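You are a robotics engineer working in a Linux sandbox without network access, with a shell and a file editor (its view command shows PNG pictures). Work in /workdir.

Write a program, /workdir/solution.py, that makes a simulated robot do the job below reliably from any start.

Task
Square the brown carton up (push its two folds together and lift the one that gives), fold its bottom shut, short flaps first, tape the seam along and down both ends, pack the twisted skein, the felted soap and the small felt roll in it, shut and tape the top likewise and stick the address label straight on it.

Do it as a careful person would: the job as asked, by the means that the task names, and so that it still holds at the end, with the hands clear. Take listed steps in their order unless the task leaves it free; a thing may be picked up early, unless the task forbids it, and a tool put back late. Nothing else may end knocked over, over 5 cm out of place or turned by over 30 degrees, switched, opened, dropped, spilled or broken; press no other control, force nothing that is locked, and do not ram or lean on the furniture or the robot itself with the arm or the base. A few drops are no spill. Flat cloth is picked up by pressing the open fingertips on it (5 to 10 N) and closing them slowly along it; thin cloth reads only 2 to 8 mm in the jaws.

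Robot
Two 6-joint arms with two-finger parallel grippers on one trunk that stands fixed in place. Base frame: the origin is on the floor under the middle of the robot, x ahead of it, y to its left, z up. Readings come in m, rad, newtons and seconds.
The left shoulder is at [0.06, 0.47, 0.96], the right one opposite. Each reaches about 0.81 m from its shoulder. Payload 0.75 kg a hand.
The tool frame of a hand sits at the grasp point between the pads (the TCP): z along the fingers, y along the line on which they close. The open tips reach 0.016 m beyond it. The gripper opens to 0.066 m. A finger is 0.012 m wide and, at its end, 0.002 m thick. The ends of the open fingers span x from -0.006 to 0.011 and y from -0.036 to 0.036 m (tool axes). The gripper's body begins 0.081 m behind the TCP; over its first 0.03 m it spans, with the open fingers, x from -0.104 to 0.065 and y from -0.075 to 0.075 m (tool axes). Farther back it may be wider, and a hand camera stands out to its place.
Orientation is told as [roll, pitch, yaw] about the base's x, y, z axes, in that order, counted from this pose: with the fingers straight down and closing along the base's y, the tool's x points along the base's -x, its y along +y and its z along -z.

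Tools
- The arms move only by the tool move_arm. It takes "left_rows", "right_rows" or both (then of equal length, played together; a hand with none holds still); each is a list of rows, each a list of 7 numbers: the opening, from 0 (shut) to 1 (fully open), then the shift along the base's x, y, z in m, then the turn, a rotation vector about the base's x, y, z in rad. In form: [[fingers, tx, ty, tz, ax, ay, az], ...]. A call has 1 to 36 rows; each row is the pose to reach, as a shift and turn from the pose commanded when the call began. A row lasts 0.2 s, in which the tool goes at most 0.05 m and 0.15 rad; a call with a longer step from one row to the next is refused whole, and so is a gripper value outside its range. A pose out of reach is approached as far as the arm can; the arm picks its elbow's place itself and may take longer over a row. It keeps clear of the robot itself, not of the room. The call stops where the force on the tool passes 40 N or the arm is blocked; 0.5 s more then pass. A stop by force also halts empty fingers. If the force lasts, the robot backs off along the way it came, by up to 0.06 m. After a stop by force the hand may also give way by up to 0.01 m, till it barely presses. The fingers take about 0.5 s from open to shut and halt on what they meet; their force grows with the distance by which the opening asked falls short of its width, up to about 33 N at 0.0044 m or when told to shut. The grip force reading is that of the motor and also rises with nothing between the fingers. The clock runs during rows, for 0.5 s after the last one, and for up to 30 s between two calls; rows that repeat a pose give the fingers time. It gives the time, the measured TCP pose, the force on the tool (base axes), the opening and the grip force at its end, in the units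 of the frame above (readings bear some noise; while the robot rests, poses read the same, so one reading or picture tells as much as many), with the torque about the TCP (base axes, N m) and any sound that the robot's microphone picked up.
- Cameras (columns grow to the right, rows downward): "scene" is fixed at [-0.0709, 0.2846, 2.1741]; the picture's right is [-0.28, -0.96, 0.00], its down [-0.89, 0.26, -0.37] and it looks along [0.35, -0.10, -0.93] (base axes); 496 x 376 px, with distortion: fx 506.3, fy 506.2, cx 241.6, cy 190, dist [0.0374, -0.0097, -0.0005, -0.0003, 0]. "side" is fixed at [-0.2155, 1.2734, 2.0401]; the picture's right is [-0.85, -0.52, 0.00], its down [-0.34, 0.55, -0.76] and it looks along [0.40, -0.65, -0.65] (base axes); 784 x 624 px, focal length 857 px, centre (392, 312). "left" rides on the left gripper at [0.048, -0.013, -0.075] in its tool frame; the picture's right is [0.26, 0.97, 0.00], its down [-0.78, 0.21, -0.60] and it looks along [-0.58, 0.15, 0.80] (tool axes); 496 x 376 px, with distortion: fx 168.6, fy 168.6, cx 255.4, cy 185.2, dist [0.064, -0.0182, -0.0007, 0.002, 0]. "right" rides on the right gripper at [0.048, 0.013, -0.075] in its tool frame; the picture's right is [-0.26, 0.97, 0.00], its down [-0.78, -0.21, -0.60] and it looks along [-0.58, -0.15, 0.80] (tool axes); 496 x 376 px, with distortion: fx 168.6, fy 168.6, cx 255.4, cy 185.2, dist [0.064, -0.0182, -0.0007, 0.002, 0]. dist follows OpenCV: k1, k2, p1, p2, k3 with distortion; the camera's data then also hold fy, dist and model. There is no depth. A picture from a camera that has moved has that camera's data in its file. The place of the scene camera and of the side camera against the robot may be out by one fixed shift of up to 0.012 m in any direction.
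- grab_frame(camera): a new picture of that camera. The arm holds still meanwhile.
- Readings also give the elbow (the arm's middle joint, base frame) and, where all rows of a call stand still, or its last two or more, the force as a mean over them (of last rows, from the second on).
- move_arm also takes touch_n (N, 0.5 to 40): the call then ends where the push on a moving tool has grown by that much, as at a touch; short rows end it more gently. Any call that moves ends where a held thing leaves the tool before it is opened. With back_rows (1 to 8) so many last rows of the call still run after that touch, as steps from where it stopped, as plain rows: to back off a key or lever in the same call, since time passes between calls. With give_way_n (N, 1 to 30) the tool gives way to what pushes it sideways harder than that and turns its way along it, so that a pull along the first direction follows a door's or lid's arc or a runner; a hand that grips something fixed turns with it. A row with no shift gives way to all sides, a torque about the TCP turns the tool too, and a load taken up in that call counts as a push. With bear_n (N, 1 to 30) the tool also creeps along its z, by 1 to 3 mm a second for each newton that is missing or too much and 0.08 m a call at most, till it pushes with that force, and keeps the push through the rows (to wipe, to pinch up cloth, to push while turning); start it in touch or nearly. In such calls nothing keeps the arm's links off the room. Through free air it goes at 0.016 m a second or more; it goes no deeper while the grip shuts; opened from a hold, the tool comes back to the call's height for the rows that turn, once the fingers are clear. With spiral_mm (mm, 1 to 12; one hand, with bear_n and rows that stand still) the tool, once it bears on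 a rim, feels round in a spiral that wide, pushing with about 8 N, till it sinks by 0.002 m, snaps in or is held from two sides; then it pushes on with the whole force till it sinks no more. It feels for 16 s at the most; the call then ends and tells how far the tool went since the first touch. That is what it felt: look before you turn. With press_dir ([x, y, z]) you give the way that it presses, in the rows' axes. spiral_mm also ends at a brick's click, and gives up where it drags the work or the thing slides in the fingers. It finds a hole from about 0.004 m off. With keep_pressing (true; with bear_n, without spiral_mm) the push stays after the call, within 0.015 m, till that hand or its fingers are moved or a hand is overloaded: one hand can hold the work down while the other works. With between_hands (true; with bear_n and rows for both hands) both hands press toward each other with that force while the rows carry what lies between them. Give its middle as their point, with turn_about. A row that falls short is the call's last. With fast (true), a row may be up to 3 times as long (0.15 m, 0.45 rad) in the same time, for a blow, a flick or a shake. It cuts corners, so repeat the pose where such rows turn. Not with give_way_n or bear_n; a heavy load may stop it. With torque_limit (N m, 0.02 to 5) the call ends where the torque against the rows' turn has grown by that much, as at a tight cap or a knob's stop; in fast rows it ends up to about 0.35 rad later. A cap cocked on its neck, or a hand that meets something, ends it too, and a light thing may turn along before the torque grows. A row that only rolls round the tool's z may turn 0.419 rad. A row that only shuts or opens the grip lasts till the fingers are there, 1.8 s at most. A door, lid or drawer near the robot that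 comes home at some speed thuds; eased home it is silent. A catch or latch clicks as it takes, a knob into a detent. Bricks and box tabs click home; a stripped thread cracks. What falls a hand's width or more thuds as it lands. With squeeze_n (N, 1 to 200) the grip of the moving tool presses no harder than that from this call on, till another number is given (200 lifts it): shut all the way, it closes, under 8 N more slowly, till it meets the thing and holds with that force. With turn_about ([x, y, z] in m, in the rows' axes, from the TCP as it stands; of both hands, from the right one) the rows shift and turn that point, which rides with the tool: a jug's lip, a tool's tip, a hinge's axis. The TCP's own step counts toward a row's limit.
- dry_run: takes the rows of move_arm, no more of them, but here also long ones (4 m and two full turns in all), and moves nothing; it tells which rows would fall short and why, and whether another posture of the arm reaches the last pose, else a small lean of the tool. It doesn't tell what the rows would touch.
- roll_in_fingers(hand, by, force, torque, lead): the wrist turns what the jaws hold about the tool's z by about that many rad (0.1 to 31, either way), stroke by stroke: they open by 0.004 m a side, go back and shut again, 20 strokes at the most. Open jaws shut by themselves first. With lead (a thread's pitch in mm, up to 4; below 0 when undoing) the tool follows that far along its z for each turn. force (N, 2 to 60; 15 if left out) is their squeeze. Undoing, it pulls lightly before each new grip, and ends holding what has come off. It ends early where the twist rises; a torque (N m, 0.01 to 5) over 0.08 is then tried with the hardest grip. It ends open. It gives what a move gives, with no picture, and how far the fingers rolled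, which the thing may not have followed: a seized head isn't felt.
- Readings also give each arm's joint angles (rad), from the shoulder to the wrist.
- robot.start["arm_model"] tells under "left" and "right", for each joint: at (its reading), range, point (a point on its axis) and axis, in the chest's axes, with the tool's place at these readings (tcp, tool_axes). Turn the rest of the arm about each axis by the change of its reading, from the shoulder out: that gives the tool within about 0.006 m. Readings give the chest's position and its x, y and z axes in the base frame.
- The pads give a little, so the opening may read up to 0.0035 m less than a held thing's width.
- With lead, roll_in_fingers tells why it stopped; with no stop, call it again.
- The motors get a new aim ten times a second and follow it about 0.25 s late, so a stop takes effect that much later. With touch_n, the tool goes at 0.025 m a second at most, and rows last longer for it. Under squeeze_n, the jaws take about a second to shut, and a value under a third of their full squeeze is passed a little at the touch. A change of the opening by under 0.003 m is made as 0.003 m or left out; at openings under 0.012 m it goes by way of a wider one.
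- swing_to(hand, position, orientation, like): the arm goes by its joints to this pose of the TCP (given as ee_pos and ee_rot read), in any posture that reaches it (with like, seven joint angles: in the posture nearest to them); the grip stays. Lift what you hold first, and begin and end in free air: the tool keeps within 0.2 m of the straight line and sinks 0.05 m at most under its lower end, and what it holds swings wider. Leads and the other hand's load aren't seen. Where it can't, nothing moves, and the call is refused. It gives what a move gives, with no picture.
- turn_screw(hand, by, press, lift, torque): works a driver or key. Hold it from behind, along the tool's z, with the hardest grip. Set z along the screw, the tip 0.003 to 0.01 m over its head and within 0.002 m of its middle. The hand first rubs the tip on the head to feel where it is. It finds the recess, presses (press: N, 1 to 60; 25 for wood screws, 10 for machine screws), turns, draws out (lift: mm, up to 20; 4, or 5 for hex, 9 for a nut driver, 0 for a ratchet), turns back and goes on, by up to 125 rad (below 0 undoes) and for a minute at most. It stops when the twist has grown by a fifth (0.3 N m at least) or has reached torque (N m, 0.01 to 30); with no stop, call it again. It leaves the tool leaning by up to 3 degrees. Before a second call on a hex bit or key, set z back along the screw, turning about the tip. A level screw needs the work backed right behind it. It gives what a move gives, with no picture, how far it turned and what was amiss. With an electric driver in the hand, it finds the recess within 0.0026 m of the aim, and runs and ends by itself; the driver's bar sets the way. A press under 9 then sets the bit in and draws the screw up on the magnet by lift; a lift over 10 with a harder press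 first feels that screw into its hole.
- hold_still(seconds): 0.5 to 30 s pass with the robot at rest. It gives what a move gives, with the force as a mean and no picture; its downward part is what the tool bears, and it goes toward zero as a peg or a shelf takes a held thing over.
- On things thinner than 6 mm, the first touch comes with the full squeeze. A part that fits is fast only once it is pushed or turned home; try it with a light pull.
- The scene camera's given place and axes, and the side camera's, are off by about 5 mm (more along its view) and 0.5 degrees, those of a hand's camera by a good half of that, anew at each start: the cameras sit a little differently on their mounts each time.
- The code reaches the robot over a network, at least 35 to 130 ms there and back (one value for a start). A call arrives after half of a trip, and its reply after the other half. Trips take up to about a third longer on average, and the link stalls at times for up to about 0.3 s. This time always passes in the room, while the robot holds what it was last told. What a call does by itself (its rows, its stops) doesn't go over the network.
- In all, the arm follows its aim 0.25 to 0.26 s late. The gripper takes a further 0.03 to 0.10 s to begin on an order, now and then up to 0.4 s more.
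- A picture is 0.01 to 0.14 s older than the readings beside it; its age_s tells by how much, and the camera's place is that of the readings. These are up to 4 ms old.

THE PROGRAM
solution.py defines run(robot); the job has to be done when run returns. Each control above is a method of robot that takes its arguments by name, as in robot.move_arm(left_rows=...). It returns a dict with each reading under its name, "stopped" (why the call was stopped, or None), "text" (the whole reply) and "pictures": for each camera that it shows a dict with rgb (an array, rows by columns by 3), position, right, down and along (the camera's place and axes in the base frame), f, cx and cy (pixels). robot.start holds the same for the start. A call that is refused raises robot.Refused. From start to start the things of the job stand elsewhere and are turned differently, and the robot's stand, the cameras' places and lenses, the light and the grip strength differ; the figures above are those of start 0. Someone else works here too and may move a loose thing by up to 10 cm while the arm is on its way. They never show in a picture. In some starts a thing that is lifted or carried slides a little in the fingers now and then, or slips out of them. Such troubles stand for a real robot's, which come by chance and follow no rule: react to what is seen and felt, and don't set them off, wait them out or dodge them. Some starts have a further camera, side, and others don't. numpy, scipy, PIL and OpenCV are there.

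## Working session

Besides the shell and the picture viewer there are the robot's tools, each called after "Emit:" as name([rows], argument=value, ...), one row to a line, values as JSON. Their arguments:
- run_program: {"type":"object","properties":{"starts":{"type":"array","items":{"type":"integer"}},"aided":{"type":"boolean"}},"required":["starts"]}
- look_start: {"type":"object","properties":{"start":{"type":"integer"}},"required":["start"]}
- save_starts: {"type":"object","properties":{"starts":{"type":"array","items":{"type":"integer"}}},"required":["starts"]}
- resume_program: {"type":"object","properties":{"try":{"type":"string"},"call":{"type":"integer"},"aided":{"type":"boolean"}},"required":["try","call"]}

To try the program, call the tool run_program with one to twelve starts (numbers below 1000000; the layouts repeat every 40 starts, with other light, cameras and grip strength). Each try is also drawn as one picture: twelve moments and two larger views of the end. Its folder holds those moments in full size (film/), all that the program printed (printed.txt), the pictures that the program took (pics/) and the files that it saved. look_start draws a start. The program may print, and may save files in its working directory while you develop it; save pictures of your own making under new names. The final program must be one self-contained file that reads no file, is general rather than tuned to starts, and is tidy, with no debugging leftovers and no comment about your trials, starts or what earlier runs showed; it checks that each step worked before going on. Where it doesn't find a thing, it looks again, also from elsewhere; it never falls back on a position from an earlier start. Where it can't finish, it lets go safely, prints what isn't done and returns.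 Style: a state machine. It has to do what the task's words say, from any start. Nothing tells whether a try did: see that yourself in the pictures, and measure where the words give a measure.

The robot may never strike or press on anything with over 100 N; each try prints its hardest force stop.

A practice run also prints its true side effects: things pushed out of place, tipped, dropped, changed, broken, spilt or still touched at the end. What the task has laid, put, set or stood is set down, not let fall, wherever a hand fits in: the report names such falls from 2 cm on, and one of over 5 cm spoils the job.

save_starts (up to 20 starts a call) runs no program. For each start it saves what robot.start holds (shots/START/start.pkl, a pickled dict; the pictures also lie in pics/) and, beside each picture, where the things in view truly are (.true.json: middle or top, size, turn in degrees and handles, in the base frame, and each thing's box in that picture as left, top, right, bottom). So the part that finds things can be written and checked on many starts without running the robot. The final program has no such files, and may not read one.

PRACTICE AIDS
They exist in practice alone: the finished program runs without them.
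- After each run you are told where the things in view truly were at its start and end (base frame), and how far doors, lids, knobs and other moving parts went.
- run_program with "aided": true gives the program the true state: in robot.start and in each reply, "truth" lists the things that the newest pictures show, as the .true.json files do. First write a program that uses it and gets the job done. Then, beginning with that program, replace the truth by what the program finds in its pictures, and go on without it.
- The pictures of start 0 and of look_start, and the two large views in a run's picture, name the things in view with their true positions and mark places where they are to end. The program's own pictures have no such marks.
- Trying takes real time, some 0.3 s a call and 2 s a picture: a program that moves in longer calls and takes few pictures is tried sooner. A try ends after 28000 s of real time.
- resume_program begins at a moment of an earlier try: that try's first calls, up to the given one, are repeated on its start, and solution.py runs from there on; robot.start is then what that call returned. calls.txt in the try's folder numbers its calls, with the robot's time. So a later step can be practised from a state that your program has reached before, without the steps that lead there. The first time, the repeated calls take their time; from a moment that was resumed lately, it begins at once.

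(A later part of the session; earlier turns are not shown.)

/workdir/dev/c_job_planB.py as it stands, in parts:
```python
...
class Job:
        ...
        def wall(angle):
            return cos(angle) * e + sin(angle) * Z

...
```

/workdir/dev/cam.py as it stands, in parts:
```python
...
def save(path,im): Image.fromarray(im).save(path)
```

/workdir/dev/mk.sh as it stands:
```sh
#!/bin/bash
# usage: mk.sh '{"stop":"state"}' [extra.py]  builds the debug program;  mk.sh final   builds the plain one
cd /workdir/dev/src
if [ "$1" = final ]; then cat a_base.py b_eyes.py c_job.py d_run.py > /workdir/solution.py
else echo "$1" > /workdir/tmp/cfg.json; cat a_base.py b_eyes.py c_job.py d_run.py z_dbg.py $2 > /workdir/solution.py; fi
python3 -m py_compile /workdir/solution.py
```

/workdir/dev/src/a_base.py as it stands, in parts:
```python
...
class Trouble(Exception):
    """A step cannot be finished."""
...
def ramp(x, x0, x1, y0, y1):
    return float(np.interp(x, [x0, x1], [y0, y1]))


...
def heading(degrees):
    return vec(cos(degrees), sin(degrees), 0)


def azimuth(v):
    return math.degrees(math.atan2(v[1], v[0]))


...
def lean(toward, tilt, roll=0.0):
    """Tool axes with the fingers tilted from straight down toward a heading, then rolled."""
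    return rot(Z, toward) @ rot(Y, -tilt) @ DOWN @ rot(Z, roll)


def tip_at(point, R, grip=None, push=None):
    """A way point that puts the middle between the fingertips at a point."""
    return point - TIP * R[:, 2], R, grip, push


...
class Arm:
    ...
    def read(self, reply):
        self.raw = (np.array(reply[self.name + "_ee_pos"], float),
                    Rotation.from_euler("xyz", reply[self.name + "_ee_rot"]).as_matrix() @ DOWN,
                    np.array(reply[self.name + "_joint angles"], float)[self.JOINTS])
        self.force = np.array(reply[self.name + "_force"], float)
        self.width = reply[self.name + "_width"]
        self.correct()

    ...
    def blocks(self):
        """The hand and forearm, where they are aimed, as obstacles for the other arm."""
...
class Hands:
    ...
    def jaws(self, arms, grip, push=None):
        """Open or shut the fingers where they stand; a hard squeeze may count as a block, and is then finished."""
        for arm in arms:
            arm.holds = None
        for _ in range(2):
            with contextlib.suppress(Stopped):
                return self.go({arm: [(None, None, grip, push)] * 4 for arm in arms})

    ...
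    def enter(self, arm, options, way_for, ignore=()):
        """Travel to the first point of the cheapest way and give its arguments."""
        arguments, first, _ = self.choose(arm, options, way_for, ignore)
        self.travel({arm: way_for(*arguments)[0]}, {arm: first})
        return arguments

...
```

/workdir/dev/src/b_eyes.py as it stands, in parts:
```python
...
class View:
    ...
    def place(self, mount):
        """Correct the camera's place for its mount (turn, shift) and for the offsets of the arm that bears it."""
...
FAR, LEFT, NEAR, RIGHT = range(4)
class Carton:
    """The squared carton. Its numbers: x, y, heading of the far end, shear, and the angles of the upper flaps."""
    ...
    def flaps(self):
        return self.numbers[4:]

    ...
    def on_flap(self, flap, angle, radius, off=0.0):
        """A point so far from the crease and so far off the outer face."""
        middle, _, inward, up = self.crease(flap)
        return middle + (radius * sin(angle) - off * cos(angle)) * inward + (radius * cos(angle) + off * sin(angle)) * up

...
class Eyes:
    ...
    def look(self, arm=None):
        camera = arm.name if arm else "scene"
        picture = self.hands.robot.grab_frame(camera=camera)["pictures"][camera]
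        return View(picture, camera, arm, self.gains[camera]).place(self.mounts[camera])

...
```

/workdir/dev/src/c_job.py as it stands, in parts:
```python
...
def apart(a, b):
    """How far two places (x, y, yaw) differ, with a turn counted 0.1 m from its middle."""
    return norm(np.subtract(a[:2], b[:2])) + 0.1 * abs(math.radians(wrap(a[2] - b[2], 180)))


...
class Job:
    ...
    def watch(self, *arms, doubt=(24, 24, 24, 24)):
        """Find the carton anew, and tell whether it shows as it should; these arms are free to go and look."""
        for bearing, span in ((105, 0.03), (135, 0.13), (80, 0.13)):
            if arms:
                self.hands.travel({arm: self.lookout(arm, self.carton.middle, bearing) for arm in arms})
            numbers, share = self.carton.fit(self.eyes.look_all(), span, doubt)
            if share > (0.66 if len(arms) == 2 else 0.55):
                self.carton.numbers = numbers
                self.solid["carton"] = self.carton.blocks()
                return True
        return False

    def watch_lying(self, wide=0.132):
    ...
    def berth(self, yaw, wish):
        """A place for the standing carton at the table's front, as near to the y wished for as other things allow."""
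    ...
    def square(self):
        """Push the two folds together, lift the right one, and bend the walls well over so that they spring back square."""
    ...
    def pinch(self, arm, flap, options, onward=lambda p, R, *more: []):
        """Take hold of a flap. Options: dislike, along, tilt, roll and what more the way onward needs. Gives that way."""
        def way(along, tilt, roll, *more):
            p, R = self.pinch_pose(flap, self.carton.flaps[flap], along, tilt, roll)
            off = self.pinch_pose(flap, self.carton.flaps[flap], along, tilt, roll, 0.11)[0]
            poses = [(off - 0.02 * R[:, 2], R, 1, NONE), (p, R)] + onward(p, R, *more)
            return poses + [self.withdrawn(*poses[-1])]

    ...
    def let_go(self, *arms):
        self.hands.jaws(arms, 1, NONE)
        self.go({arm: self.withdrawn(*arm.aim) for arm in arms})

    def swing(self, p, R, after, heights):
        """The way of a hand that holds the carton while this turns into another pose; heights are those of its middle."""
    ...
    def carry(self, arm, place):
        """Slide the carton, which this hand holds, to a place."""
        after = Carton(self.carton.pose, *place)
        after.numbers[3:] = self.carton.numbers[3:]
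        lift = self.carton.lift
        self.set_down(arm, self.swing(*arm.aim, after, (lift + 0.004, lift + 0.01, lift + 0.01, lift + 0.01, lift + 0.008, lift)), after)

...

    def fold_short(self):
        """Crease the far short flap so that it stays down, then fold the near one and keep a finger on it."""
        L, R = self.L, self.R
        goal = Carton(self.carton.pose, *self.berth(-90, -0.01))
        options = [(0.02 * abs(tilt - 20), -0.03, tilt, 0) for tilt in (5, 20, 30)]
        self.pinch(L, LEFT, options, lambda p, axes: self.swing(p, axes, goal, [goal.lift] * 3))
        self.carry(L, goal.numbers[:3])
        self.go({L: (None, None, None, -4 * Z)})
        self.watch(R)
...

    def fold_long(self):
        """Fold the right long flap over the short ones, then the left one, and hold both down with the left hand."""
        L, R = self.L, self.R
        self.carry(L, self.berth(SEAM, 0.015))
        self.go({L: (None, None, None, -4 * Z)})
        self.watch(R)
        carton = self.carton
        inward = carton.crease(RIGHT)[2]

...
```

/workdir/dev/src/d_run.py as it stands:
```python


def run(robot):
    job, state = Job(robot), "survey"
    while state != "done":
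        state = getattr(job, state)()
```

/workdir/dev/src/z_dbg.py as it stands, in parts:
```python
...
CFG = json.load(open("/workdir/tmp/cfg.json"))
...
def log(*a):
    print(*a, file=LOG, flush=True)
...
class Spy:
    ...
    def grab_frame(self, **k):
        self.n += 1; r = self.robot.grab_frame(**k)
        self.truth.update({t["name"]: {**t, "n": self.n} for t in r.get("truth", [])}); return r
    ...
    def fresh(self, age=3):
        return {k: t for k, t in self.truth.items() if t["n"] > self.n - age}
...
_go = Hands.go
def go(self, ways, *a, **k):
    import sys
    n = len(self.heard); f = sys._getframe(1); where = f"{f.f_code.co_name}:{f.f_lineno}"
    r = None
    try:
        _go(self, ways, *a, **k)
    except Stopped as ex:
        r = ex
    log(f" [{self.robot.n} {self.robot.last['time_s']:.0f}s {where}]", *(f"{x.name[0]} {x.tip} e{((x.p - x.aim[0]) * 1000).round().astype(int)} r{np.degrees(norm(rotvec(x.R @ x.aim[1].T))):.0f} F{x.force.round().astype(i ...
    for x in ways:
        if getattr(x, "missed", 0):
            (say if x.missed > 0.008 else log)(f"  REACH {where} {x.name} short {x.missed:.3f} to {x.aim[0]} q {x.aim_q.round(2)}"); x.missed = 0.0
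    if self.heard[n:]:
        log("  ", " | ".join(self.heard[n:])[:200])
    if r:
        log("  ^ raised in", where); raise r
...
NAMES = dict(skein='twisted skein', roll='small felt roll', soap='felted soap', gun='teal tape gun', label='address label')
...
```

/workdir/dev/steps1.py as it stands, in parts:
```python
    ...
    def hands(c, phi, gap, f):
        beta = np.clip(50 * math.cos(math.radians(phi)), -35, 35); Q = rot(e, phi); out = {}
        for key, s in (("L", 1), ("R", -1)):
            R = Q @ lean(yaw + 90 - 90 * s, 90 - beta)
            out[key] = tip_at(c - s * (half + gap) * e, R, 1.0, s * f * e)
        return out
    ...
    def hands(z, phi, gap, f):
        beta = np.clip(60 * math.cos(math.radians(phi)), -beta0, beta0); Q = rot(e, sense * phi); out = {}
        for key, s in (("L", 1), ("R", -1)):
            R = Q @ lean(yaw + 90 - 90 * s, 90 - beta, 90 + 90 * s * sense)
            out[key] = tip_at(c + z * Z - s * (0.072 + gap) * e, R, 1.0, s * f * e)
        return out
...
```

```bash
cd /workdir; ls runs/068_start22/film runs/068_start22/pics | head -70 | tr '\n' ' '; cat dev/mont.py; python3 - <<'EOF'
from PIL import Image
import glob
fs = sorted(glob.glob('runs/068_start22/film/*'))
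ims = [Image.open(fs[k]).crop((130,60,380,330)).resize((500,540), Image.LANCZOS) for k in (6,7,8)]
o = Image.new('RGB',(1500,540))
for k,i in enumerate(ims): o.paste(i,(500*k,0))
o.save('tmp/a.png')
EOF
```

```text
runs/068_start22/film: 00_0s.png 01_20s.png 02_30s.png 03_61s.png 04_83s.png 05_112s.png 06_119s.png 07_140s.png 08_163s.png 09_180s.png 10_196s.png 11_207s.png  runs/068_start22/pics: 081_scene.json 081_scene.png 090_left.json 090_left.png 091_right.json 091_right.png 092_scene.json 092_scene.png 110_left.json 110_left.png 111_right.json 111_right.png 112_scene.json 112_scene.png 114_left.json 114_left.png 115_right.json 115_right.png 116_scene.json 116_scene.png 118_left.json 118_left.png 119_right.json 119_right.png 120_scene.json 120_scene.png 125_left.json 125_left.png 126_right.json 126_right.png 127_scene.json 127_scene.png 129_left.json 129_left.png 130_right.json 130_right.png 131_scene.json 131_scene.png 133_left.json 133_left.png 134_right.json 134_right.png 135_scene.json 135_scene.png 145_left.json 145_left.png 146_right.json 146_right.png 147_scene.json 147_scene.png import sys
from PIL import Image, ImageDraw
def mont(out, files, cols=2, scale=1.0, rot=False, crop=None):
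    ims=[]
    for f in files:
        im=Image.open(f).convert('RGB')
        if crop: im=im.crop(crop)
        if rot: im=im.rotate(180)
        im=im.resize((int(im.width*scale),int(im.height*scale)),Image.LANCZOS)
        ImageDraw.Draw(im).text((3,3),f.split('/')[-1],fill=(255,0,0))
        ims.append(im)
    w=max(i.width for i in ims); h=max(i.height for i in ims)
    W=Image.new('RGB',(w*cols,h*((len(ims)+cols-1)//cols)))
    for i,im in enumerate(ims): W.paste(im,((i%cols)*w,(i//cols)*h))
    W.save(out)
if __name__=='__main__':
    import argparse
    a=argparse.ArgumentParser(); a.add_argument('files',nargs='+'); a.add_argument('-o',default='/workdir/tmp/a.png'); a.add_argument('-c',type=int,default=2); a.add_argument('-s',type=float,default=1.0); a.add_argument('-r',action='store_true'); a.add_argument('-k',default=None)
    n=a.parse_args(); mont(n.o,n.files,n.c,n.s,n.r,tuple(map(int,n.k.split(','))) if n.k else None)
```

View /workdir/tmp/a.png

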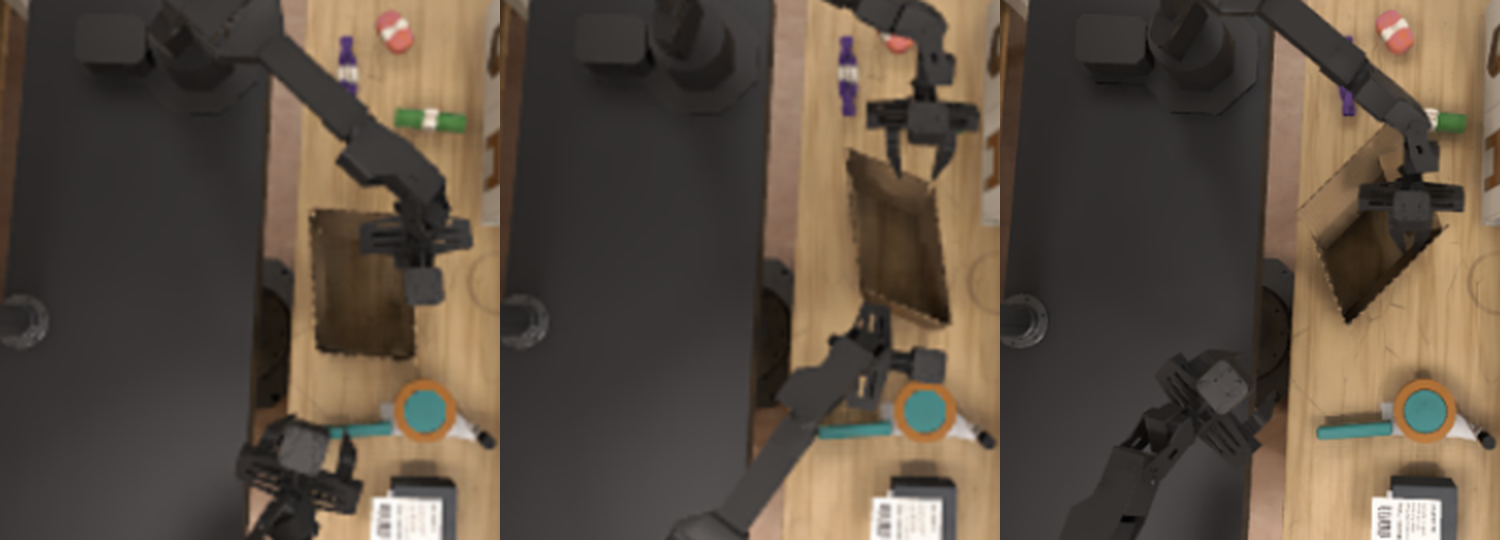

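```bash
cd /workdir/dev/src && python3 - <<'EOF'
s = open('c_job.py').read()
a = s.index("    def fold_short(self):"); b = s.index("    def fold_long(self):")
s = s[:a] + '''    def place_carton(self, goal):
        """Take the standing carton by its left flap and slide it to a place."""
        after = Carton(self.carton.pose, *goal)
        options = [(0.02 * abs(tilt - 20), -0.03, tilt, 0) for tilt in (5, 20, 30)]
        self.pinch(self.L, LEFT, options, lambda p, axes: self.swing(p, axes, after, [after.lift] * 3))
        self.carry(self.L, goal)
        self.let_go(self.L)
        self.watch(self.L, self.R)

    def fold_short(self):
        """Fold both short flaps at once; crease the far one so that it stays down, and keep a finger on the near one."""
        L, R = self.L, self.R
        goal = self.berth(-80, 0.01)
        if apart(goal, self.carton.numbers) > 0.055 and self.visits["fold_short"] < 3:
            self.place_carton(goal)
            return "fold_short"
        carton = self.carton
        carton.numbers[3] = 0
        seam, left = heading(carton.yaw), heading(carton.yaw + 90)

        def far(tilt):
            points = [carton.on_flap(FAR, angle, ramp(angle, 30, 90, 0.048, 0.042), 0.003) + 0.033 * seam for angle in range(0, 91, 15)]
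            points = [points[0] + 0.04 * seam + 0.035 * Z, points[0] + 0.03 * seam] + points + [points[-1] - 0.028 * Z]
            return [tip_at(point + 0.028 * left, lean(carton.yaw + 90, tilt), 1) for point in points]

        def near(tilt):
            points = [carton.on_flap(NEAR, angle, ramp(angle, 30, 90, 0.048, 0.042), 0.004) for angle in (*range(0, 91, 15), 100)]
            points = [points[0] - 0.045 * seam + 0.035 * Z, points[0] - 0.03 * seam] + points
            return [tip_at(point + 0.072 * left, lean(carton.yaw, tilt), 0.65, ramp(k, 4, 9, 0, -4) * Z) for k, point in enumerate(points)]

        ways = {L: near(*self.hands.enter(L, [(0.0, 48)], near, ["carton"])),
                R: far(*self.hands.enter(R, [(0.02 * tilt, tilt) for tilt in (10, 18, 26)], far, ["carton"]))}
        self.go({arm: way[1] for arm, way in ways.items()}, free=True)
        self.go({arm: way[2:] for arm, way in ways.items()}, step=0.01)
        self.go({R: [(R.aim[0] + 0.008 * seam, None, grip) for grip in (0.8, 0.6, 0.4, 0.2)]})
        self.hands.jaws([R], 0)
        self.hands.jaws([R], 1)
        self.go({R: (R.aim[0] + 0.11 * Z - 0.006 * seam,)}, step=0.02)
        self.hands.jaws([L], 0)
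        carton.flaps[[FAR, NEAR]] = 92, 98
        self.watch(R)
        return "fold_long"

''' + s[b:]
s = s.replace('''        """Find the carton anew, and tell whether it shows as it should; these arms are free to go and look."""''', '''        """Find the carton anew; these arms are free to go and look."""''')
s = s.replace('''            if share > (0.66 if len(arms) == 2 else 0.55):
                self.carton.numbers = numbers
                self.solid["carton"] = self.carton.blocks()
                return True
        return False
''', '''            if share > 0.64:
                self.carton.numbers = numbers
                self.solid["carton"] = self.carton.blocks()
                return
        raise Trouble("the carton does not show as it should")
''')
open('c_job.py', 'w').write(s)
EOF
cd /workdir; dev/mk.sh '{"fits":1,"stop":"take_gun"}'
```

```text
(no output)
```

Emit:
resume_program(try="067_start22", call=66, aided=true)

```text
start 22: the program ran to its end; ended at 145 s after 21 calls; force stops 0; side effects: order back bottom is still touched; order left bottom is still touched; picture: runs/069_start22/film.png
truly, at the start (base frame, m): brown carton middle [0.387, 0.214, 0.742], turned -90.0 degrees; twisted skein middle [0.315, 0.48, 0.758], turned -86.0 degrees; brown carton inside top [0.342, 0.214, 0.813], turned -90.0 degrees; felted soap middle [0.4, 0.569, 0.756], turned 125.0 degrees; small felt roll middle [0.471, 0.401, 0.759], turned -5.0 degrees; address label middle [0.445, -0.31, 0.815], turned -90.0 degrees; brown carton back bottom flap middle [0.301, 0.074, 0.751], turned to 0.0 degrees (shut 90.0, open 0.0); brown carton back wall middle [0.387, 0.074, 0.751], turned to 178.0 degrees (shut 90.0,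 open 0.0); brown carton front bottom flap middle [0.301, 0.214, 0.742], turned to 0.0 degrees (shut 90.0, open 0.0); brown carton back top flap middle [0.473, 0.074, 0.751], turned to 0.0 degrees (shut 90.0, open 0.0); brown carton left bottom flap middle [0.305, 0.249, 0.748], turned to 0.0 degrees (shut 90.0, open 0.0); teal tape gun middle [0.439, -0.144, 0.769], turned 6.0 degrees; brown carton left wall middle [0.387, 0.249, 0.748], turned to 2.0 degrees (shut 90.0, open 0.0); brown carton front top flap middle [0.473, 0.214, 0.742], turned to 0.0 degrees (shut 90.0, open 0.0); brown carton left top flap middle [0.469, 0.249, 0.748], turned to 0.0 degrees (shut 90.0, open 0.0); leaflet middle [0.634, 0.42, 0.887], turned -90.0 degrees
truly, at the end (base frame, m): brown carton middle [0.317, 0.124, 0.861], turned -68.0 degrees; twisted skein middle [0.315, 0.48, 0.758], turned -86.0 degrees; brown carton inside top [0.384, 0.152, 0.906], turned -68.0 degrees; felted soap middle [0.4, 0.569, 0.756], turned 125.0 degrees; small felt roll middle [0.471, 0.401, 0.759], turned -5.0 degrees; address label middle [0.445, -0.31, 0.815], turned -90.0 degrees; brown carton back bottom flap middle [0.462, 0.086, 0.946], turned to -12.7 degrees (shut 90.0, open 0.0); brown carton left bottom flap middle [0.343, 0.191, 0.942], turned to 19.4 degrees (shut 90.0, open 0.0); brown carton back wall middle [0.454, 0.082, 0.861], turned to 130.5 degrees (shut 90.0, open 0.0); brown carton left wall middle [0.346, 0.202, 0.861], turned to 49.5 degrees (shut 90.0, open 0.0); brown carton front bottom flap middle [0.311, 0.122, 0.947], turned to -11.3 degrees (shut 90.0, open 0.0); brown carton right bottom flap middle [0.427, 0.009, 0.943], turned to 7.8 degrees (shut 90.0, open 0.0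); brown carton right wall middle [0.425, 0.004, 0.861], turned to 49.5 degrees (shut 90.0, open 0.0); brown carton back top flap middle [0.449, 0.08, 0.775], turned to 8.1 degrees (shut 90.0, open 0.0); brown carton left top flap middle [0.346, 0.202, 0.779], turned to -0.0 degrees (shut 90.0, open 0.0); brown carton front top flap middle [0.317, 0.124, 0.775], turned to 0.7 degrees (shut 90.0, open 0.0)
truly, parts that move: brown carton back bottom flap turns from 90 (shut) to 0 (open) degrees: 0 at the start, -12.7 to 0 on the way, -12.7 at the end; brown carton back wall turns from 90 (shut) to 0 (open) degrees: 178 at the start, 98 to 178 on the way, 130.5 at the end; brown carton front bottom flap turns from 90 (shut) to 0 (open) degrees: 0 at the start, -13.3 to 0.1 on the way, -11.3 at the end; brown carton back top flap turns from 90 (shut) to 0 (open) degrees: 0 at the start, 0 to 8.1 on the way, 8.1 at the end; brown carton left bottom flap turns from 90 (shut) to 0 (open) degrees: 0 at the start, 0 to 20 on the way, 19.4 at the end; brown carton left wall turns from 90 (shut) to 0 (open) degrees: 2 at the start, 2 to 82 on the way, 49.5 at the end; brown carton front top flap turns from 90 (shut) to 0 (open) degrees: 0 at the start, 0 to 0.9 on the way, 0.7 at the end; brown carton left top flap turns from 90 (shut) to 0 (open) degrees: 0 at the start, 0 to 0 on the way, -0 at the end
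resumed 068_start22/state066.key fold_short 0.000
  fit 79 bottom up 0.390 0.076 -71 sh-3 q0.55 -1,-31,-0@118/8 5,12,-0@-3/-13 10,-26,-0@72/19 ? 1s
  fit 83 bottom up 0.375 0.151 -65 sh-3 q0.63 -34,-28,-4@89/-13 ? ? -10,-1,-0@-7/-11 1s
  fit 87 bottom up 0.468 0.109 -117 sh1 q0.55 -6,9,-0@108/8 ? ? ? 1s
    ~~~~~~~~~~^^^
  File "solution.py", line 965, in watch
    raise Trouble("the carton does not show as it should")
<run_path>.Trouble: the carton does not show as it should

fold_short@66 -> fold_short
```

```bash
cd /workdir; cat $(ls -d runs/* | tail -1)/log.txt | cut -c1-190
```

```text
== fold_short 66
  choose left [48.0] [ 0.2  0.   1.9  0.9  1.1 -1.7] 0.04
 [67 114s travel:454] l [0.414 0.235 0.989] e[ 0  0 -2] r0 F[-5  1  0] w0.0429
  choose right [10.0] [ 0.9  0.4  1.2 -0.1  1.4  0.8] 0.26
 [68 117s travel:454] r [ 0.402 -0.107  0.99 ] e[ 0 -1 -1] r0 F[-5 -7 -2] w0.0658
 [69 118s fold_short:1240] l [0.416 0.219 0.956] e[ 0 -1  0] r0 F[0 0 4] w0.0429 r [ 0.403 -0.098  0.957] e[ 2 -2  1] r0 F[0 1 2] w0.0658
 [70 122s fold_short:1241] l [0.434 0.15  0.921] e[11  6 16] r3 F[ 0  6 22] w0.0429 r [ 0.404 -0.027  0.891] e[10 -5  8] r2 F[ 0 -4  8] w0.065
 [71 124s fold_short:1242] r [ 0.397 -0.03   0.886] e[2 0 3] r1 F[7 9 3] w0.013
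 [72 125s jaws:365] r [ 0.397 -0.03   0.886] e[2 0 3] r1 F[7 8 3] w0.0
 [73 127s jaws:365] r [ 0.397 -0.032  0.886] e[ 2 -2  3] r0 F[ 1 -1  0] w0.0653
 [74 129s fold_short:1245] r [ 0.392 -0.025  0.994] e[-2  0  1] r1 F[ -6 -10  -5] w0.0655
 [75 130s jaws:365] l [0.43  0.145 0.92 ] e[ 6  1 15] r4 F[-2  6 20] w0.0067
 [76 134s travel:454] r [ 0.307 -0.111  1.03 ] e[-1  1  0] r0 F[5 4 2] w0.0655
  fit 79 bottom up 0.390 0.076 -71 sh-3 q0.55 -1,-31,-0@118/8 5,12,-0@-3/-13 10,-26,-0@72/19 ? 1s
 [80 139s travel:454] r [ 0.222 -0.062  1.028] e[ 0  0 -1] r0 F[-1 -5 -2] w0.0655
  fit 83 bottom up 0.375 0.151 -65 sh-3 q0.63 -34,-28,-4@89/-13 ? ? -10,-1,-0@-7/-11 1s
 [84 145s travel:454] r [ 0.391 -0.116  1.03 ] e[0 0 0] r0 F[-6 -4 -2] w0.0655
  fit 87 bottom up 0.468 0.109 -117 sh1 q0.55 -6,9,-0@108/8 ? ? ? 1s
    ~~~~~~~~~~^^^
  File "solution.py", line 965, in watch
    raise Trouble("the carton does not show as it should")
<run_path>.Trouble: the carton does not show as it should
```

```bash
cd /workdir/dev/src && python3 - <<'EOF'
s = open('z_dbg.py').read()
s = s.replace('''def go(self, ways, *a, **k):
    import sys
    n = len(self.heard); f = sys._getframe(1); where = f"{f.f_code.co_name}:{f.f_lineno}"
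''', '''SHORTS = {"left bottom flap": "lb", "right bottom flap": "rb", "front bottom flap": "fb", "back bottom flap": "bb", "left top flap": "lt", "right top flap": "rt", "front top flap": "ft", "back top flap": "bt", "left wall": "W", "right wall": "W", "back wall": "Wb"}
def peek(hands, cams=None):
    spy = hands.robot; cams = cams or CFG.get("cams", ["scene"]); n0 = spy.n
    for c in cams: spy.grab_frame(camera=c)
    T = spy.fresh(len(cams)); c = T.get("brown carton"); spy.n = n0
    for t in T.values(): t["n"] = n0 - 10
    A = {SHORTS[k[13:]]: round(t["now"]) for k, t in T.items() if k[13:] in SHORTS}
    out = " ".join(f"{k}{v}" for k, v in sorted(A.items()) if v) + (f" c {c['centre']} {c['yaw']:.0f} t{c.get('tilt')}" if c else "")
    for name in CFG.get("things", []):
        t = T.get(NAMES[name]); out += f" {name} {t['centre']} {t['yaw']:.0f} t{t.get('tilt')}" if t else ""
    log("      ", out); return T
def go(self, ways, *a, **k):
    import sys
    f = sys._getframe(1); where = f"{f.f_code.co_name}:{f.f_lineno}"
    if f.f_code.co_name in CFG.get("peek", []):
        ways = {x: [w] if isinstance(w, tuple) else list(w) for x, w in ways.items()}; n = max(map(len, ways.values())); m = CFG.get("every", 1)
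        for i in range(0, n, m):
            go1(self, {x: w[min(i, len(w) - 1):i + m] for x, w in ways.items()}, where, *a, **{**k, "free": k.get("free") and i + m >= n}); peek(self)
    else:
        go1(self, ways, where, *a, **k)
def go1(self, ways, where, *a, **k):
    n = len(self.heard)
''')
open('z_dbg.py', 'w').write(s)
EOF
cd /workdir; dev/mk.sh '{"fits":1,"stop":"take_gun","peek":["fold_short"],"cams":["scene","left"]}'
```

```text
(no output)
```

Emit:
resume_program(try="067_start22", call=66, aided=true)

```text
start 22: the program ran to its end; ended at 153 s after 59 calls; force stops 0; side effects: order back bottom is still touched; order left bottom is still touched; picture: runs/070_start22/film.png
truly, at the start (base frame, m): brown carton middle [0.387, 0.214, 0.742], turned -90.0 degrees; twisted skein middle [0.315, 0.48, 0.758], turned -86.0 degrees; brown carton inside top [0.342, 0.214, 0.813], turned -90.0 degrees; felted soap middle [0.4, 0.569, 0.756], turned 125.0 degrees; small felt roll middle [0.471, 0.401, 0.759], turned -5.0 degrees; address label middle [0.445, -0.31, 0.815], turned -90.0 degrees; brown carton back bottom flap middle [0.301, 0.074, 0.751], turned to 0.0 degrees (shut 90.0, open 0.0); brown carton back wall middle [0.387, 0.074, 0.751], turned to 178.0 degrees (shut 90.0, open 0.0); brown carton front bottom flap middle [0.301, 0.214, 0.742], turned to 0.0 degrees (shut 90.0, open 0.0); brown carton back top flap middle [0.473, 0.074, 0.751], turned to 0.0 degrees (shut 90.0, open 0.0); brown carton left bottom flap middle [0.305, 0.249, 0.748], turned to 0.0 degrees (shut 90.0, open 0.0); teal tape gun middle [0.439, -0.144, 0.769], turned 6.0 degrees; brown carton left wall middle [0.387, 0.249, 0.748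], turned to 2.0 degrees (shut 90.0, open 0.0); brown carton front top flap middle [0.473, 0.214, 0.742], turned to 0.0 degrees (shut 90.0, open 0.0); brown carton left top flap middle [0.469, 0.249, 0.748], turned to 0.0 degrees (shut 90.0, open 0.0); leaflet middle [0.634, 0.42, 0.887], turned -90.0 degrees
truly, at the end (base frame, m): brown carton middle [0.317, 0.124, 0.861], turned -67.0 degrees; twisted skein middle [0.315, 0.48, 0.758], turned -86.0 degrees; brown carton inside top [0.383, 0.152, 0.906], turned -67.0 degrees; felted soap middle [0.4, 0.569, 0.756], turned 125.0 degrees; small felt roll middle [0.471, 0.401, 0.759], turned -5.0 degrees; address label middle [0.445, -0.31, 0.815], turned -90.0 degrees; brown carton back bottom flap middle [0.461, 0.086, 0.946], turned to -13.0 degrees (shut 90.0, open 0.0); brown carton left bottom flap middle [0.342, 0.191, 0.942], turned to 19.8 degrees (shut 90.0, open 0.0); brown carton back wall middle [0.453, 0.083, 0.861], turned to 130.4 degrees (shut 90.0, open 0.0); brown carton left wall middle [0.346, 0.202, 0.861], turned to 49.6 degrees (shut 90.0, open 0.0); brown carton front bottom flap middle [0.311, 0.122, 0.947], turned to -11.5 degrees (shut 90.0, open 0.0); brown carton right bottom flap middle [0.427, 0.01, 0.943], turned to 9.2 degrees (shut 90.0, open 0.0); brown carton right wall middle [0.425, 0.005, 0.861], turned to 49.6 degrees (shut 90.0, open 0.0); brown carton back top flap middle [0.449, 0.081, 0.775], turned to 7.5 degrees (shut 90.0, open 0.0); brown carton left top flap middle [0.345, 0.202, 0.779], turned to -0.0 degrees (shut 90.0, open 0.0); brown carton front top flap middle [0.317, 0.124, 0.775], turned to 1.0 degrees (shut 90.0, open 0.0)
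truly, parts that move: brown carton back bottom flap turns from 90 (shut) to 0 (open) degrees: 0 at the start, -13.1 to 0 on the way, -13 at the end; brown carton back wall turns from 90 (shut) to 0 (open) degrees: 178 at the start, 98 to 178 on the way, 130.4 at the end; brown carton front bottom flap turns from 90 (shut) to 0 (open) degrees: 0 at the start, -12.9 to 0.1 on the way, -11.5 at the end; brown carton back top flap turns from 90 (shut) to 0 (open) degrees: 0 at the start, 0 to 7.5 on the way, 7.5 at the end; brown carton left bottom flap turns from 90 (shut) to 0 (open) degrees: 0 at the start, 0 to 20.2 on the way, 19.8 at the end; brown carton left wall turns from 90 (shut) to 0 (open) degrees: 2 at the start, 2 to 82 on the way, 49.6 at the end; brown carton front top flap turns from 90 (shut) to 0 (open) degrees: 0 at the start, 0 to 1.3 on the way, 1 at the end; brown carton left top flap turns from 90 (shut) to 0 (open) degrees: 0 at the start, 0 to 0 on the way, -0 at the end
resumed 069_start22/state066.key fold_short 0.000
  fit 89 bottom up 0.387 0.105 -77 sh-1 q0.53 -14,-4,-0@111/9 4,37,-0@-2/-13 17,6,-0@80/20 -0,-35,-0@1/-12 1s
  fit 93 bottom up 0.374 0.151 -64 sh-3 q0.60 -33,-28,-4@90/-13 ? ? -10,-1,-0@-0/-12 1s
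  fit 97 bottom up 0.467 0.109 -117 sh1 q0.56 -7,9,-0@105/9 ? ? ? 1s
    ~~~~~~~~~~^^^
  File "solution.py", line 965, in watch
    raise Trouble("the carton does not show as it should")
<run_path>.Trouble: the carton does not show as it should

fold_short@66 -> fold_short
```

```bash
cd /workdir; d=$(ls -d runs/* | tail -1); cat $d/log.txt | cut -c1-190 | head -26; ls $d/pics/*scene.png | head -12 | tr '\n' ' '; python3 dev/mont.py -c 4 -s 2.2 -k 220,110,360,260 $(ls $d/pics/*scene.png | sed -n 2,9p)
```

```text
== fold_short 66
  choose left [48.0] [ 0.2  0.   1.9  0.9  1.1 -1.7] 0.04
 [67 114s travel:454] l [0.414 0.235 0.989] e[ 0  0 -2] r0 F[-5  1  0] w0.0429
  choose right [10.0] [ 0.9  0.4  1.2 -0.1  1.4  0.8] 0.26
 [68 117s travel:454] r [ 0.402 -0.107  0.99 ] e[ 0  0 -1] r0 F[-5 -6 -3] w0.0658
 [69 118s fold_short:1240] l [0.416 0.218 0.955] e[ 0 -1 -1] r0 F[1 0 2] w0.0429 r [ 0.402 -0.099  0.956] e[ 1 -2  0] r0 F[1 1 2] w0.0658
       W82 Wb98 bb-1 c [0.291, 0.07, 0.861] -83 t90
 [70 120s fold_short:1241] l [0.419 0.19  0.956] e[0 0 0] r0 F[-5  3  1] w0.0429 r [ 0.399 -0.068  0.957] e[ 1 -1  1] r0 F[-3 -6  0] w0.0655
       W82 Wb98 bb-1 rb1 c [0.289, 0.078, 0.861] -83 t90
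 [71 121s fold_short:1241] l [0.422 0.182 0.956] e[2 4 1] r0 F[-5  4  0] w0.0429 r [ 0.401 -0.058  0.957] e[ 3 -3  2] r1 F[-5 -9 -1] w0.0655
       W76 Wb104 bb-1 lb6 rb8 c [0.284, 0.084, 0.861] -79 t90
 [72 122s fold_short:1241] l [0.424 0.171 0.954] e[2 5 2] r1 F[-5  6  2] w0.0432 r [ 0.402 -0.048  0.956] e[ 6 -5  5] r1 F[ -5 -10   0] w0.0653
       W72 Wb108 bb-3 lb10 rb13 c [0.282, 0.088, 0.861] -77 t90
 [73 123s fold_short:1241] l [0.427 0.162 0.948] e[5 6 4] r1 F[-5  7  6] w0.0429 r [ 0.404 -0.038  0.951] e[ 8 -5  8] r2 F[ -5 -11   2] w0.0653
       W70 Wb110 bb-5 fb-2 lb14 rb21 c [0.283, 0.094, 0.861] -77 t90
 [74 124s fold_short:1241] l [0.43  0.156 0.939] e[7 7 5] r2 F[-4  6  7] w0.0429 r [ 0.407 -0.033  0.942] e[12 -6  9] r2 F[ 0 -4  6] w0.0647
       W61 Wb119 bb-9 bt1 fb-6 lb16 rb22 c [0.287, 0.114, 0.861] -76 t90
 [75 125s fold_short:1241] l [0.431 0.152 0.93 ] e[8 7 7] r3 F[ 1  3 12] w0.0429 r [ 0.408 -0.032  0.932] e[13 -9 10] r2 F[ 0 -5 10] w0.0647
       W58 Wb122 bb-11 bt2 fb-9 lb19 rb23 c [0.291, 0.122, 0.861] -76 t90
 [76 126s fold_short:1241] l [0.434 0.151 0.928] e[11  7 15] r3 F[ 0  8 20] w0.0429 r [ 0.408 -0.031  0.923] e[14 -9 12] r2 F[ 0 -5 11] w0.0647
       W54 Wb126 bb-12 bt4 fb-10 lb20 rb23 c [0.296, 0.132, 0.861] -76 t90
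 [77 127s fold_short:1241] l [0.434 0.15  0.921] e[11  6 16] r3 F[ 2  4 20] w0.0429 r [ 0.402 -0.029  0.887] e[ 8 -6  4] r2 F[ 0 -3  7] w0.065
       W46 Wb134 bb-12 bt2 fb-13 lb20 rb20 rt-1 c [0.308, 0.134, 0.861] -67 t90
 [78 129s fold_short:1242] r [ 0.398 -0.03   0.886] e[3 0 3] r1 F[7 9 4] w0.0528
       W46 Wb134 bb-12 fb-13 lb20 rb11 rt-1 c [0.306, 0.133, 0.861] -67 t90
 [79 130s fold_short:1242] r [ 0.398 -0.03   0.886] e[3 0 3] r1 F[6 9 3] w0.04
runs/070_start22/pics/082_scene.png runs/070_start22/pics/087_scene.png runs/070_start22/pics/090_scene.png runs/070_start22/pics/093_scene.png runs/070_start22/pics/096_scene.png runs/070_start22/pics/099_scene.png runs/070_start22/pics/102_scene.png runs/070_start22/pics/105_scene.png runs/070_start22/pics/108_scene.png runs/070_start22/pics/111_scene.png runs/070_start22/pics/114_scene.png runs/070_start22/pics/117_scene.png 
```

View /workdir/tmp/a.png

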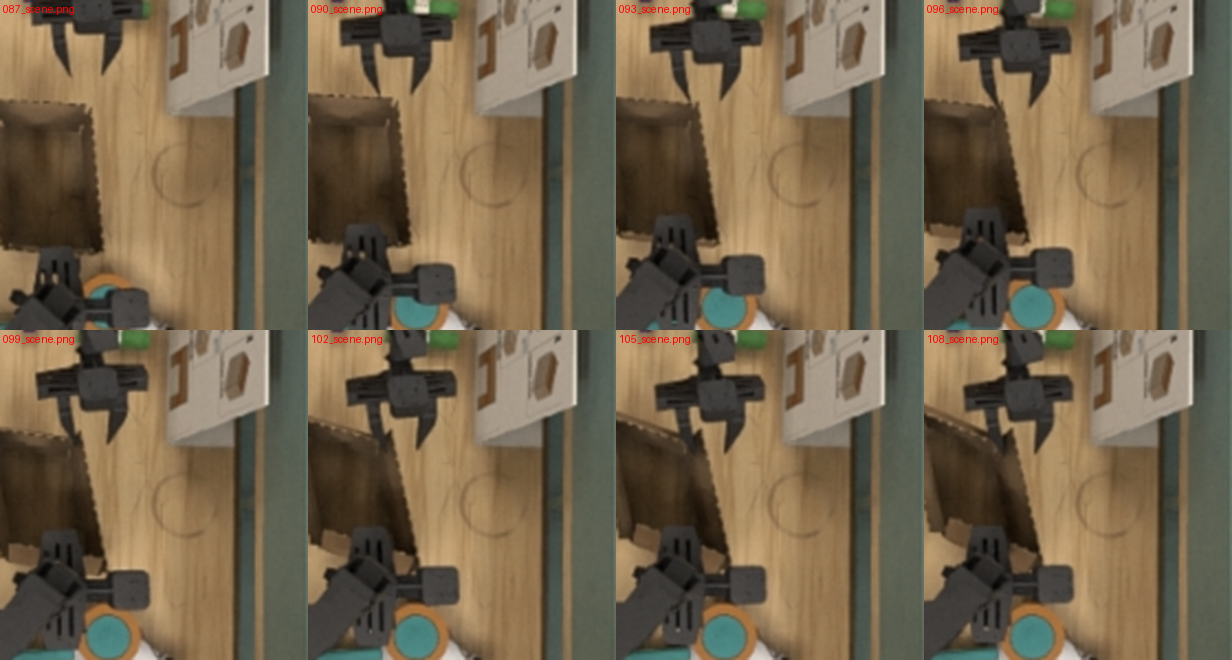

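```bash
cd /workdir/dev/src && python3 - <<'EOF'
s = open('c_job.py').read()
a = s.index("    def fold_short(self):"); b = s.index("    def fold_long(self):")
s = s[:a] + '''    def fold_short(self):
        """Fold both short flaps at once with spread fingers, which also leaves the carton square."""
        goal = self.berth(-80, 0.01)
        if apart(goal, self.carton.numbers) > 0.055 and self.visits["fold_short"] < 3:
            self.place_carton(goal)
            return "fold_short"
        carton, ways = self.carton, {}
        carton.numbers[3] = 0
        for arm, flap in ((self.L, NEAR), (self.R, FAR)):
            inward = carton.crease(flap)[2]

            def fold(roll):
                arc = [tip_at(carton.on_flap(flap, angle, 0.048, 0.005), lean(azimuth(inward), ramp(angle, 30, 90, 55, 44), roll), 0.8)
                       for angle in np.linspace(min(0.0, carton.flaps[flap]), 108, 10)]
                outside = [(arc[0][0] - 0.05 * inward + 0.04 * Z, *arc[0][1:]), (arc[0][0] - 0.03 * inward, *arc[0][1:])]
                return outside + arc + [(arc[-1][0] - 0.035 * inward + 0.06 * Z, arc[-1][1])]

            ways[arm] = fold(*self.hands.enter(arm, [(0.0, 0), (0.5, 180)], fold, ["carton"]))
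        self.go({arm: way[1] for arm, way in ways.items()}, free=True)
        self.go({arm: way[2:] for arm, way in ways.items()}, step=0.01)
        carton.flaps[[FAR, NEAR]] = 54
        self.watch(self.L, self.R, doubt=(48, 24, 48, 24))
        return "crease" if min(carton.flaps[[FAR, NEAR]]) > 35 else "fold_short"

    def crease(self):
        """Crease the far short flap so that it stays down; the left hand keeps the near one down and holds the wall."""
        L, R, carton = self.L, self.R, self.carton
        seam, left = heading(carton.yaw), heading(carton.yaw + 90)

        def far(tilt):
            point = carton.on_flap(FAR, 90, 0.041) + 0.033 * seam + 0.028 * left
            return [tip_at(point + z * Z, lean(carton.yaw + 90, tilt), 1) for z in (0.1, 0.055, 0.03, 0.015, 0, -0.028)]

        def near(tilt):
            points = [carton.on_flap(NEAR, angle, 0.044, 0.004) for angle in (20, 20, 45, 60, 80, 102)]
            points[0] += 0.04 * Z - 0.05 * seam
            return [tip_at(point + 0.072 * left, lean(carton.yaw, tilt), 0.9, ramp(k, 3, 5, 0, -4) * Z) for k, point in enumerate(points)]

        ways = {L: near(*self.hands.enter(L, [(0.0, 48)], near, ["carton"])),
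                R: far(*self.hands.enter(R, [(0.02 * tilt, tilt) for tilt in (10, 18, 26)], far, ["carton"]))}
        self.go({arm: way[1] for arm, way in ways.items()}, free=True)
        self.go({arm: way[2:] for arm, way in ways.items()}, step=0.01)
        self.go({R: [(R.aim[0] - 0.008 * seam + 0.016 * seam, None, grip) for grip in (0.8, 0.6, 0.4, 0.2)]})
        self.hands.jaws([R], 0)
        self.hands.jaws([R], 1)
        self.go({R: (R.aim[0] + 0.11 * Z - 0.006 * seam,)}, step=0.02)
        self.hands.jaws([L], 0)
        carton.flaps[[FAR, NEAR]] = 92, 98
        self.watch(R)
        return "fold_long"

''' + s[b:]
s = s.replace("R.aim[0] - 0.008 * seam + 0.016 * seam", "R.aim[0] + 0.008 * seam")
open('c_job.py', 'w').write(s)
EOF
cd /workdir; dev/mk.sh '{"fits":1,"stop":"take_gun","peek":["fold_short","crease","fold_long"],"every":3,"cams":["scene"]}'
```

```text
(no output)
```

Emit:
resume_program(try="067_start22", call=66, aided=true)

```text
start 22: the program ran to its end; ended at 138 s after 24 calls; force stops 0; side effects: none; picture: runs/071_start22/film.png
truly, at the start (base frame, m): brown carton middle [0.387, 0.214, 0.742], turned -90.0 degrees; twisted skein middle [0.315, 0.48, 0.758], turned -86.0 degrees; brown carton inside top [0.342, 0.214, 0.813], turned -90.0 degrees; felted soap middle [0.4, 0.569, 0.756], turned 125.0 degrees; small felt roll middle [0.471, 0.401, 0.759], turned -5.0 degrees; address label middle [0.445, -0.31, 0.815], turned -90.0 degrees; brown carton back bottom flap middle [0.301, 0.074, 0.751], turned to 0.0 degrees (shut 90.0, open 0.0); brown carton back wall middle [0.387, 0.074, 0.751], turned to 178.0 degrees (shut 90.0, open 0.0); brown carton front bottom flap middle [0.301, 0.214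, 0.742], turned to 0.0 degrees (shut 90.0, open 0.0); brown carton back top flap middle [0.473, 0.074, 0.751], turned to 0.0 degrees (shut 90.0, open 0.0); brown carton left bottom flap middle [0.305, 0.249, 0.748], turned to 0.0 degrees (shut 90.0, open 0.0); teal tape gun middle [0.439, -0.144, 0.769], turned 6.0 degrees; brown carton left wall middle [0.387, 0.249, 0.748], turned to 2.0 degrees (shut 90.0, open 0.0); brown carton front top flap middle [0.473, 0.214, 0.742], turned to 0.0 degrees (shut 90.0, open 0.0); brown carton left top flap middle [0.469, 0.249, 0.748], turned to 0.0 degrees (shut 90.0, open 0.0); leaflet middle [0.634, 0.42, 0.887], turned -90.0 degrees
truly, at the end (base frame, m): brown carton middle [0.29, 0.05, 0.861], turned -27.0 degrees; twisted skein middle [0.315, 0.48, 0.758], turned -86.0 degrees; brown carton inside top [0.323, 0.114, 0.906], turned -27.0 degrees; felted soap middle [0.4, 0.569, 0.756], turned 125.0 degrees; small felt roll middle [0.471, 0.401, 0.759], turned -5.0 degrees; address label middle [0.445, -0.31, 0.815], turned -90.0 degrees; brown carton back bottom flap middle [0.403, 0.141, 0.948], turned to -1.4 degrees (shut 90.0, open 0.0); brown carton right bottom flap middle [0.44, 0.046, 0.944], turned to 1.4 degrees (shut 90.0, open 0.0); brown carton left bottom flap middle [0.252, 0.144, 0.944], turned to 1.1 degrees (shut 90.0, open 0.0); brown carton front bottom flap middle [0.29, 0.05, 0.948], turned to -1.3 degrees (shut 90.0, open 0.0); brown carton back wall middle [0.402, 0.14, 0.861], turned to 114.8 degrees (shut 90.0, open 0.0); brown carton right wall middle [0.441, 0.045, 0.861], turned to 65.2 degrees (shut 90.0, open 0.0); brown carton left wall middle [0.252, 0.145, 0.861], turned to 65.2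 degrees (shut 90.0, open 0.0); teal tape gun middle [0.439, -0.144, 0.769], turned 6.0 degrees; brown carton back top flap middle [0.402, 0.139, 0.775], turned to 1.0 degrees (shut 90.0, open 0.0); brown carton right top flap middle [0.44, 0.045, 0.779], turned to 0.0 degrees (shut 90.0, open 0.0)
truly, parts that move: brown carton back bottom flap turns from 90 (shut) to 0 (open) degrees: 0 at the start, -4.7 to 0 on the way, -1.4 at the end; brown carton back wall turns from 90 (shut) to 0 (open) degrees: 178 at the start, 98 to 178 on the way, 114.8 at the end; brown carton front bottom flap turns from 90 (shut) to 0 (open) degrees: 0 at the start, -4.2 to 0.1 on the way, -1.3 at the end; brown carton back top flap turns from 90 (shut) to 0 (open) degrees: 0 at the start, -2.4 to 1 on the way, 1 at the end; brown carton left bottom flap turns from 90 (shut) to 0 (open) degrees: 0 at the start, 0 to 6.9 on the way, 1.1 at the end; brown carton left wall turns from 90 (shut) to 0 (open) degrees: 2 at the start, 2 to 82 on the way, 65.2 at the end; brown carton front top flap turns from 90 (shut) to 0 (open) degrees: 0 at the start, -0.7 to 1 on the way, 1 at the end; brown carton left top flap turns from 90 (shut) to 0 (open) degrees: 0 at the start, 0 to 0 on the way, -0 at the end
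resumed 070_start22/state066.key fold_short 0.000
  fit 77 bottom up 0.355 0.062 -101 sh-5 q0.47 ? -16,-3,4@-28/1 -27,27,-4@59/-1 -4,33,-0@7/-1 1s
  fit 81 bottom up 0.279 0.071 -69 sh7 q0.52 ? ? -11,27,-0@41/1 ? 1s
  fit 85 bottom up 0.366 0.131 -49 sh-2 q0.58 -3,5,-0@2/1 20,37,-0@23/-1 ? 20,35,-0@-5/-1 1s
    ~~~~~~~~~~^^^^^^^^^^^^^^^^^^^^^^^^^^^^^^^^^^^^^^^^
  File "solution.py", line 965, in watch
    raise Trouble("the carton does not show as it should")
<run_path>.Trouble: the carton does not show as it should

fold_short@66 -> fold_short
```

```bash
cd /workdir; d=$(ls -d runs/* | tail -1); cat $d/log.txt | cut -c1-190 | grep -v "travel:\|  fit"
```

```text
== fold_short 66
  choose left [0.0] [ 0.2 -0.2  2.2  1.1  1.1 -1.8] 0.09
  choose right [0.0] [ 0.6  0.2  1.8  1.1  1.  -1.7] 0.09
 [69 117s fold_short:1235] l [0.345 0.213 0.955] e[ 0 -1 -1] r0 F[0 0 2] w0.0531 r [ 0.37  -0.07   0.955] e[ 0 -1 -1] r0 F[ 0 -1  2] w0.0528
       W82 Wb98 bb-1 c [0.291, 0.07, 0.861] -83 t90
 [70 119s fold_short:1236] l [0.351 0.166 0.954] e[2 2 0] r0 F[-4  3  1] w0.0531 r [ 0.369 -0.022  0.952] e[ 3 -3 -2] r0 F[-4 -6  2] w0.0528
       W64 Wb116 bb-1 lb5 rb5 c [0.285, 0.064, 0.861] -59 t90
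 [71 121s fold_short:1236] l [0.352 0.141 0.941] e[1 1 4] r1 F[-5  6  6] w0.0534 r [ 0.373 -0.     0.937] e[ 9 -6  1] r1 F[-3 -7  1] w0.0525
       W46 Wb134 bb-2 fb-1 lb4 rb4 c [0.266, 0.057, 0.861] -38 t90
 [72 122s fold_short:1236] l [0.355 0.127 0.93 ] e[ 3 -4 22] r4 F[-7  8 20] w0.0534 r [0.367 0.011 0.907] e[ 5 -3 -1] r1 F[-5 -8  1] w0.0528
       W34 Wb146 bb-5 bt-2 fb-4 ft-1 lb7 rb2 c [0.275, 0.064, 0.861] -30 t90
 [73 125s fold_short:1236] l [0.349 0.168 0.958] e[0 1 0] r0 F[ 1 -1 -4] w0.0531 r [ 0.365 -0.021  0.954] e[-1  0 -4] r1 F[ 5  5 -3] w0.0528
       W64 Wb116 bb-2 bt1 fb-1 lb1 rb1 c [0.289, 0.049, 0.862] -34 t84
    ~~~~~~~~~~^^^^^^^^^^^^^^^^^^^^^^^^^^^^^^^^^^^^^^^^
  File "solution.py", line 965, in watch
    raise Trouble("the carton does not show as it should")
<run_path>.Trouble: the carton does not show as it should
```

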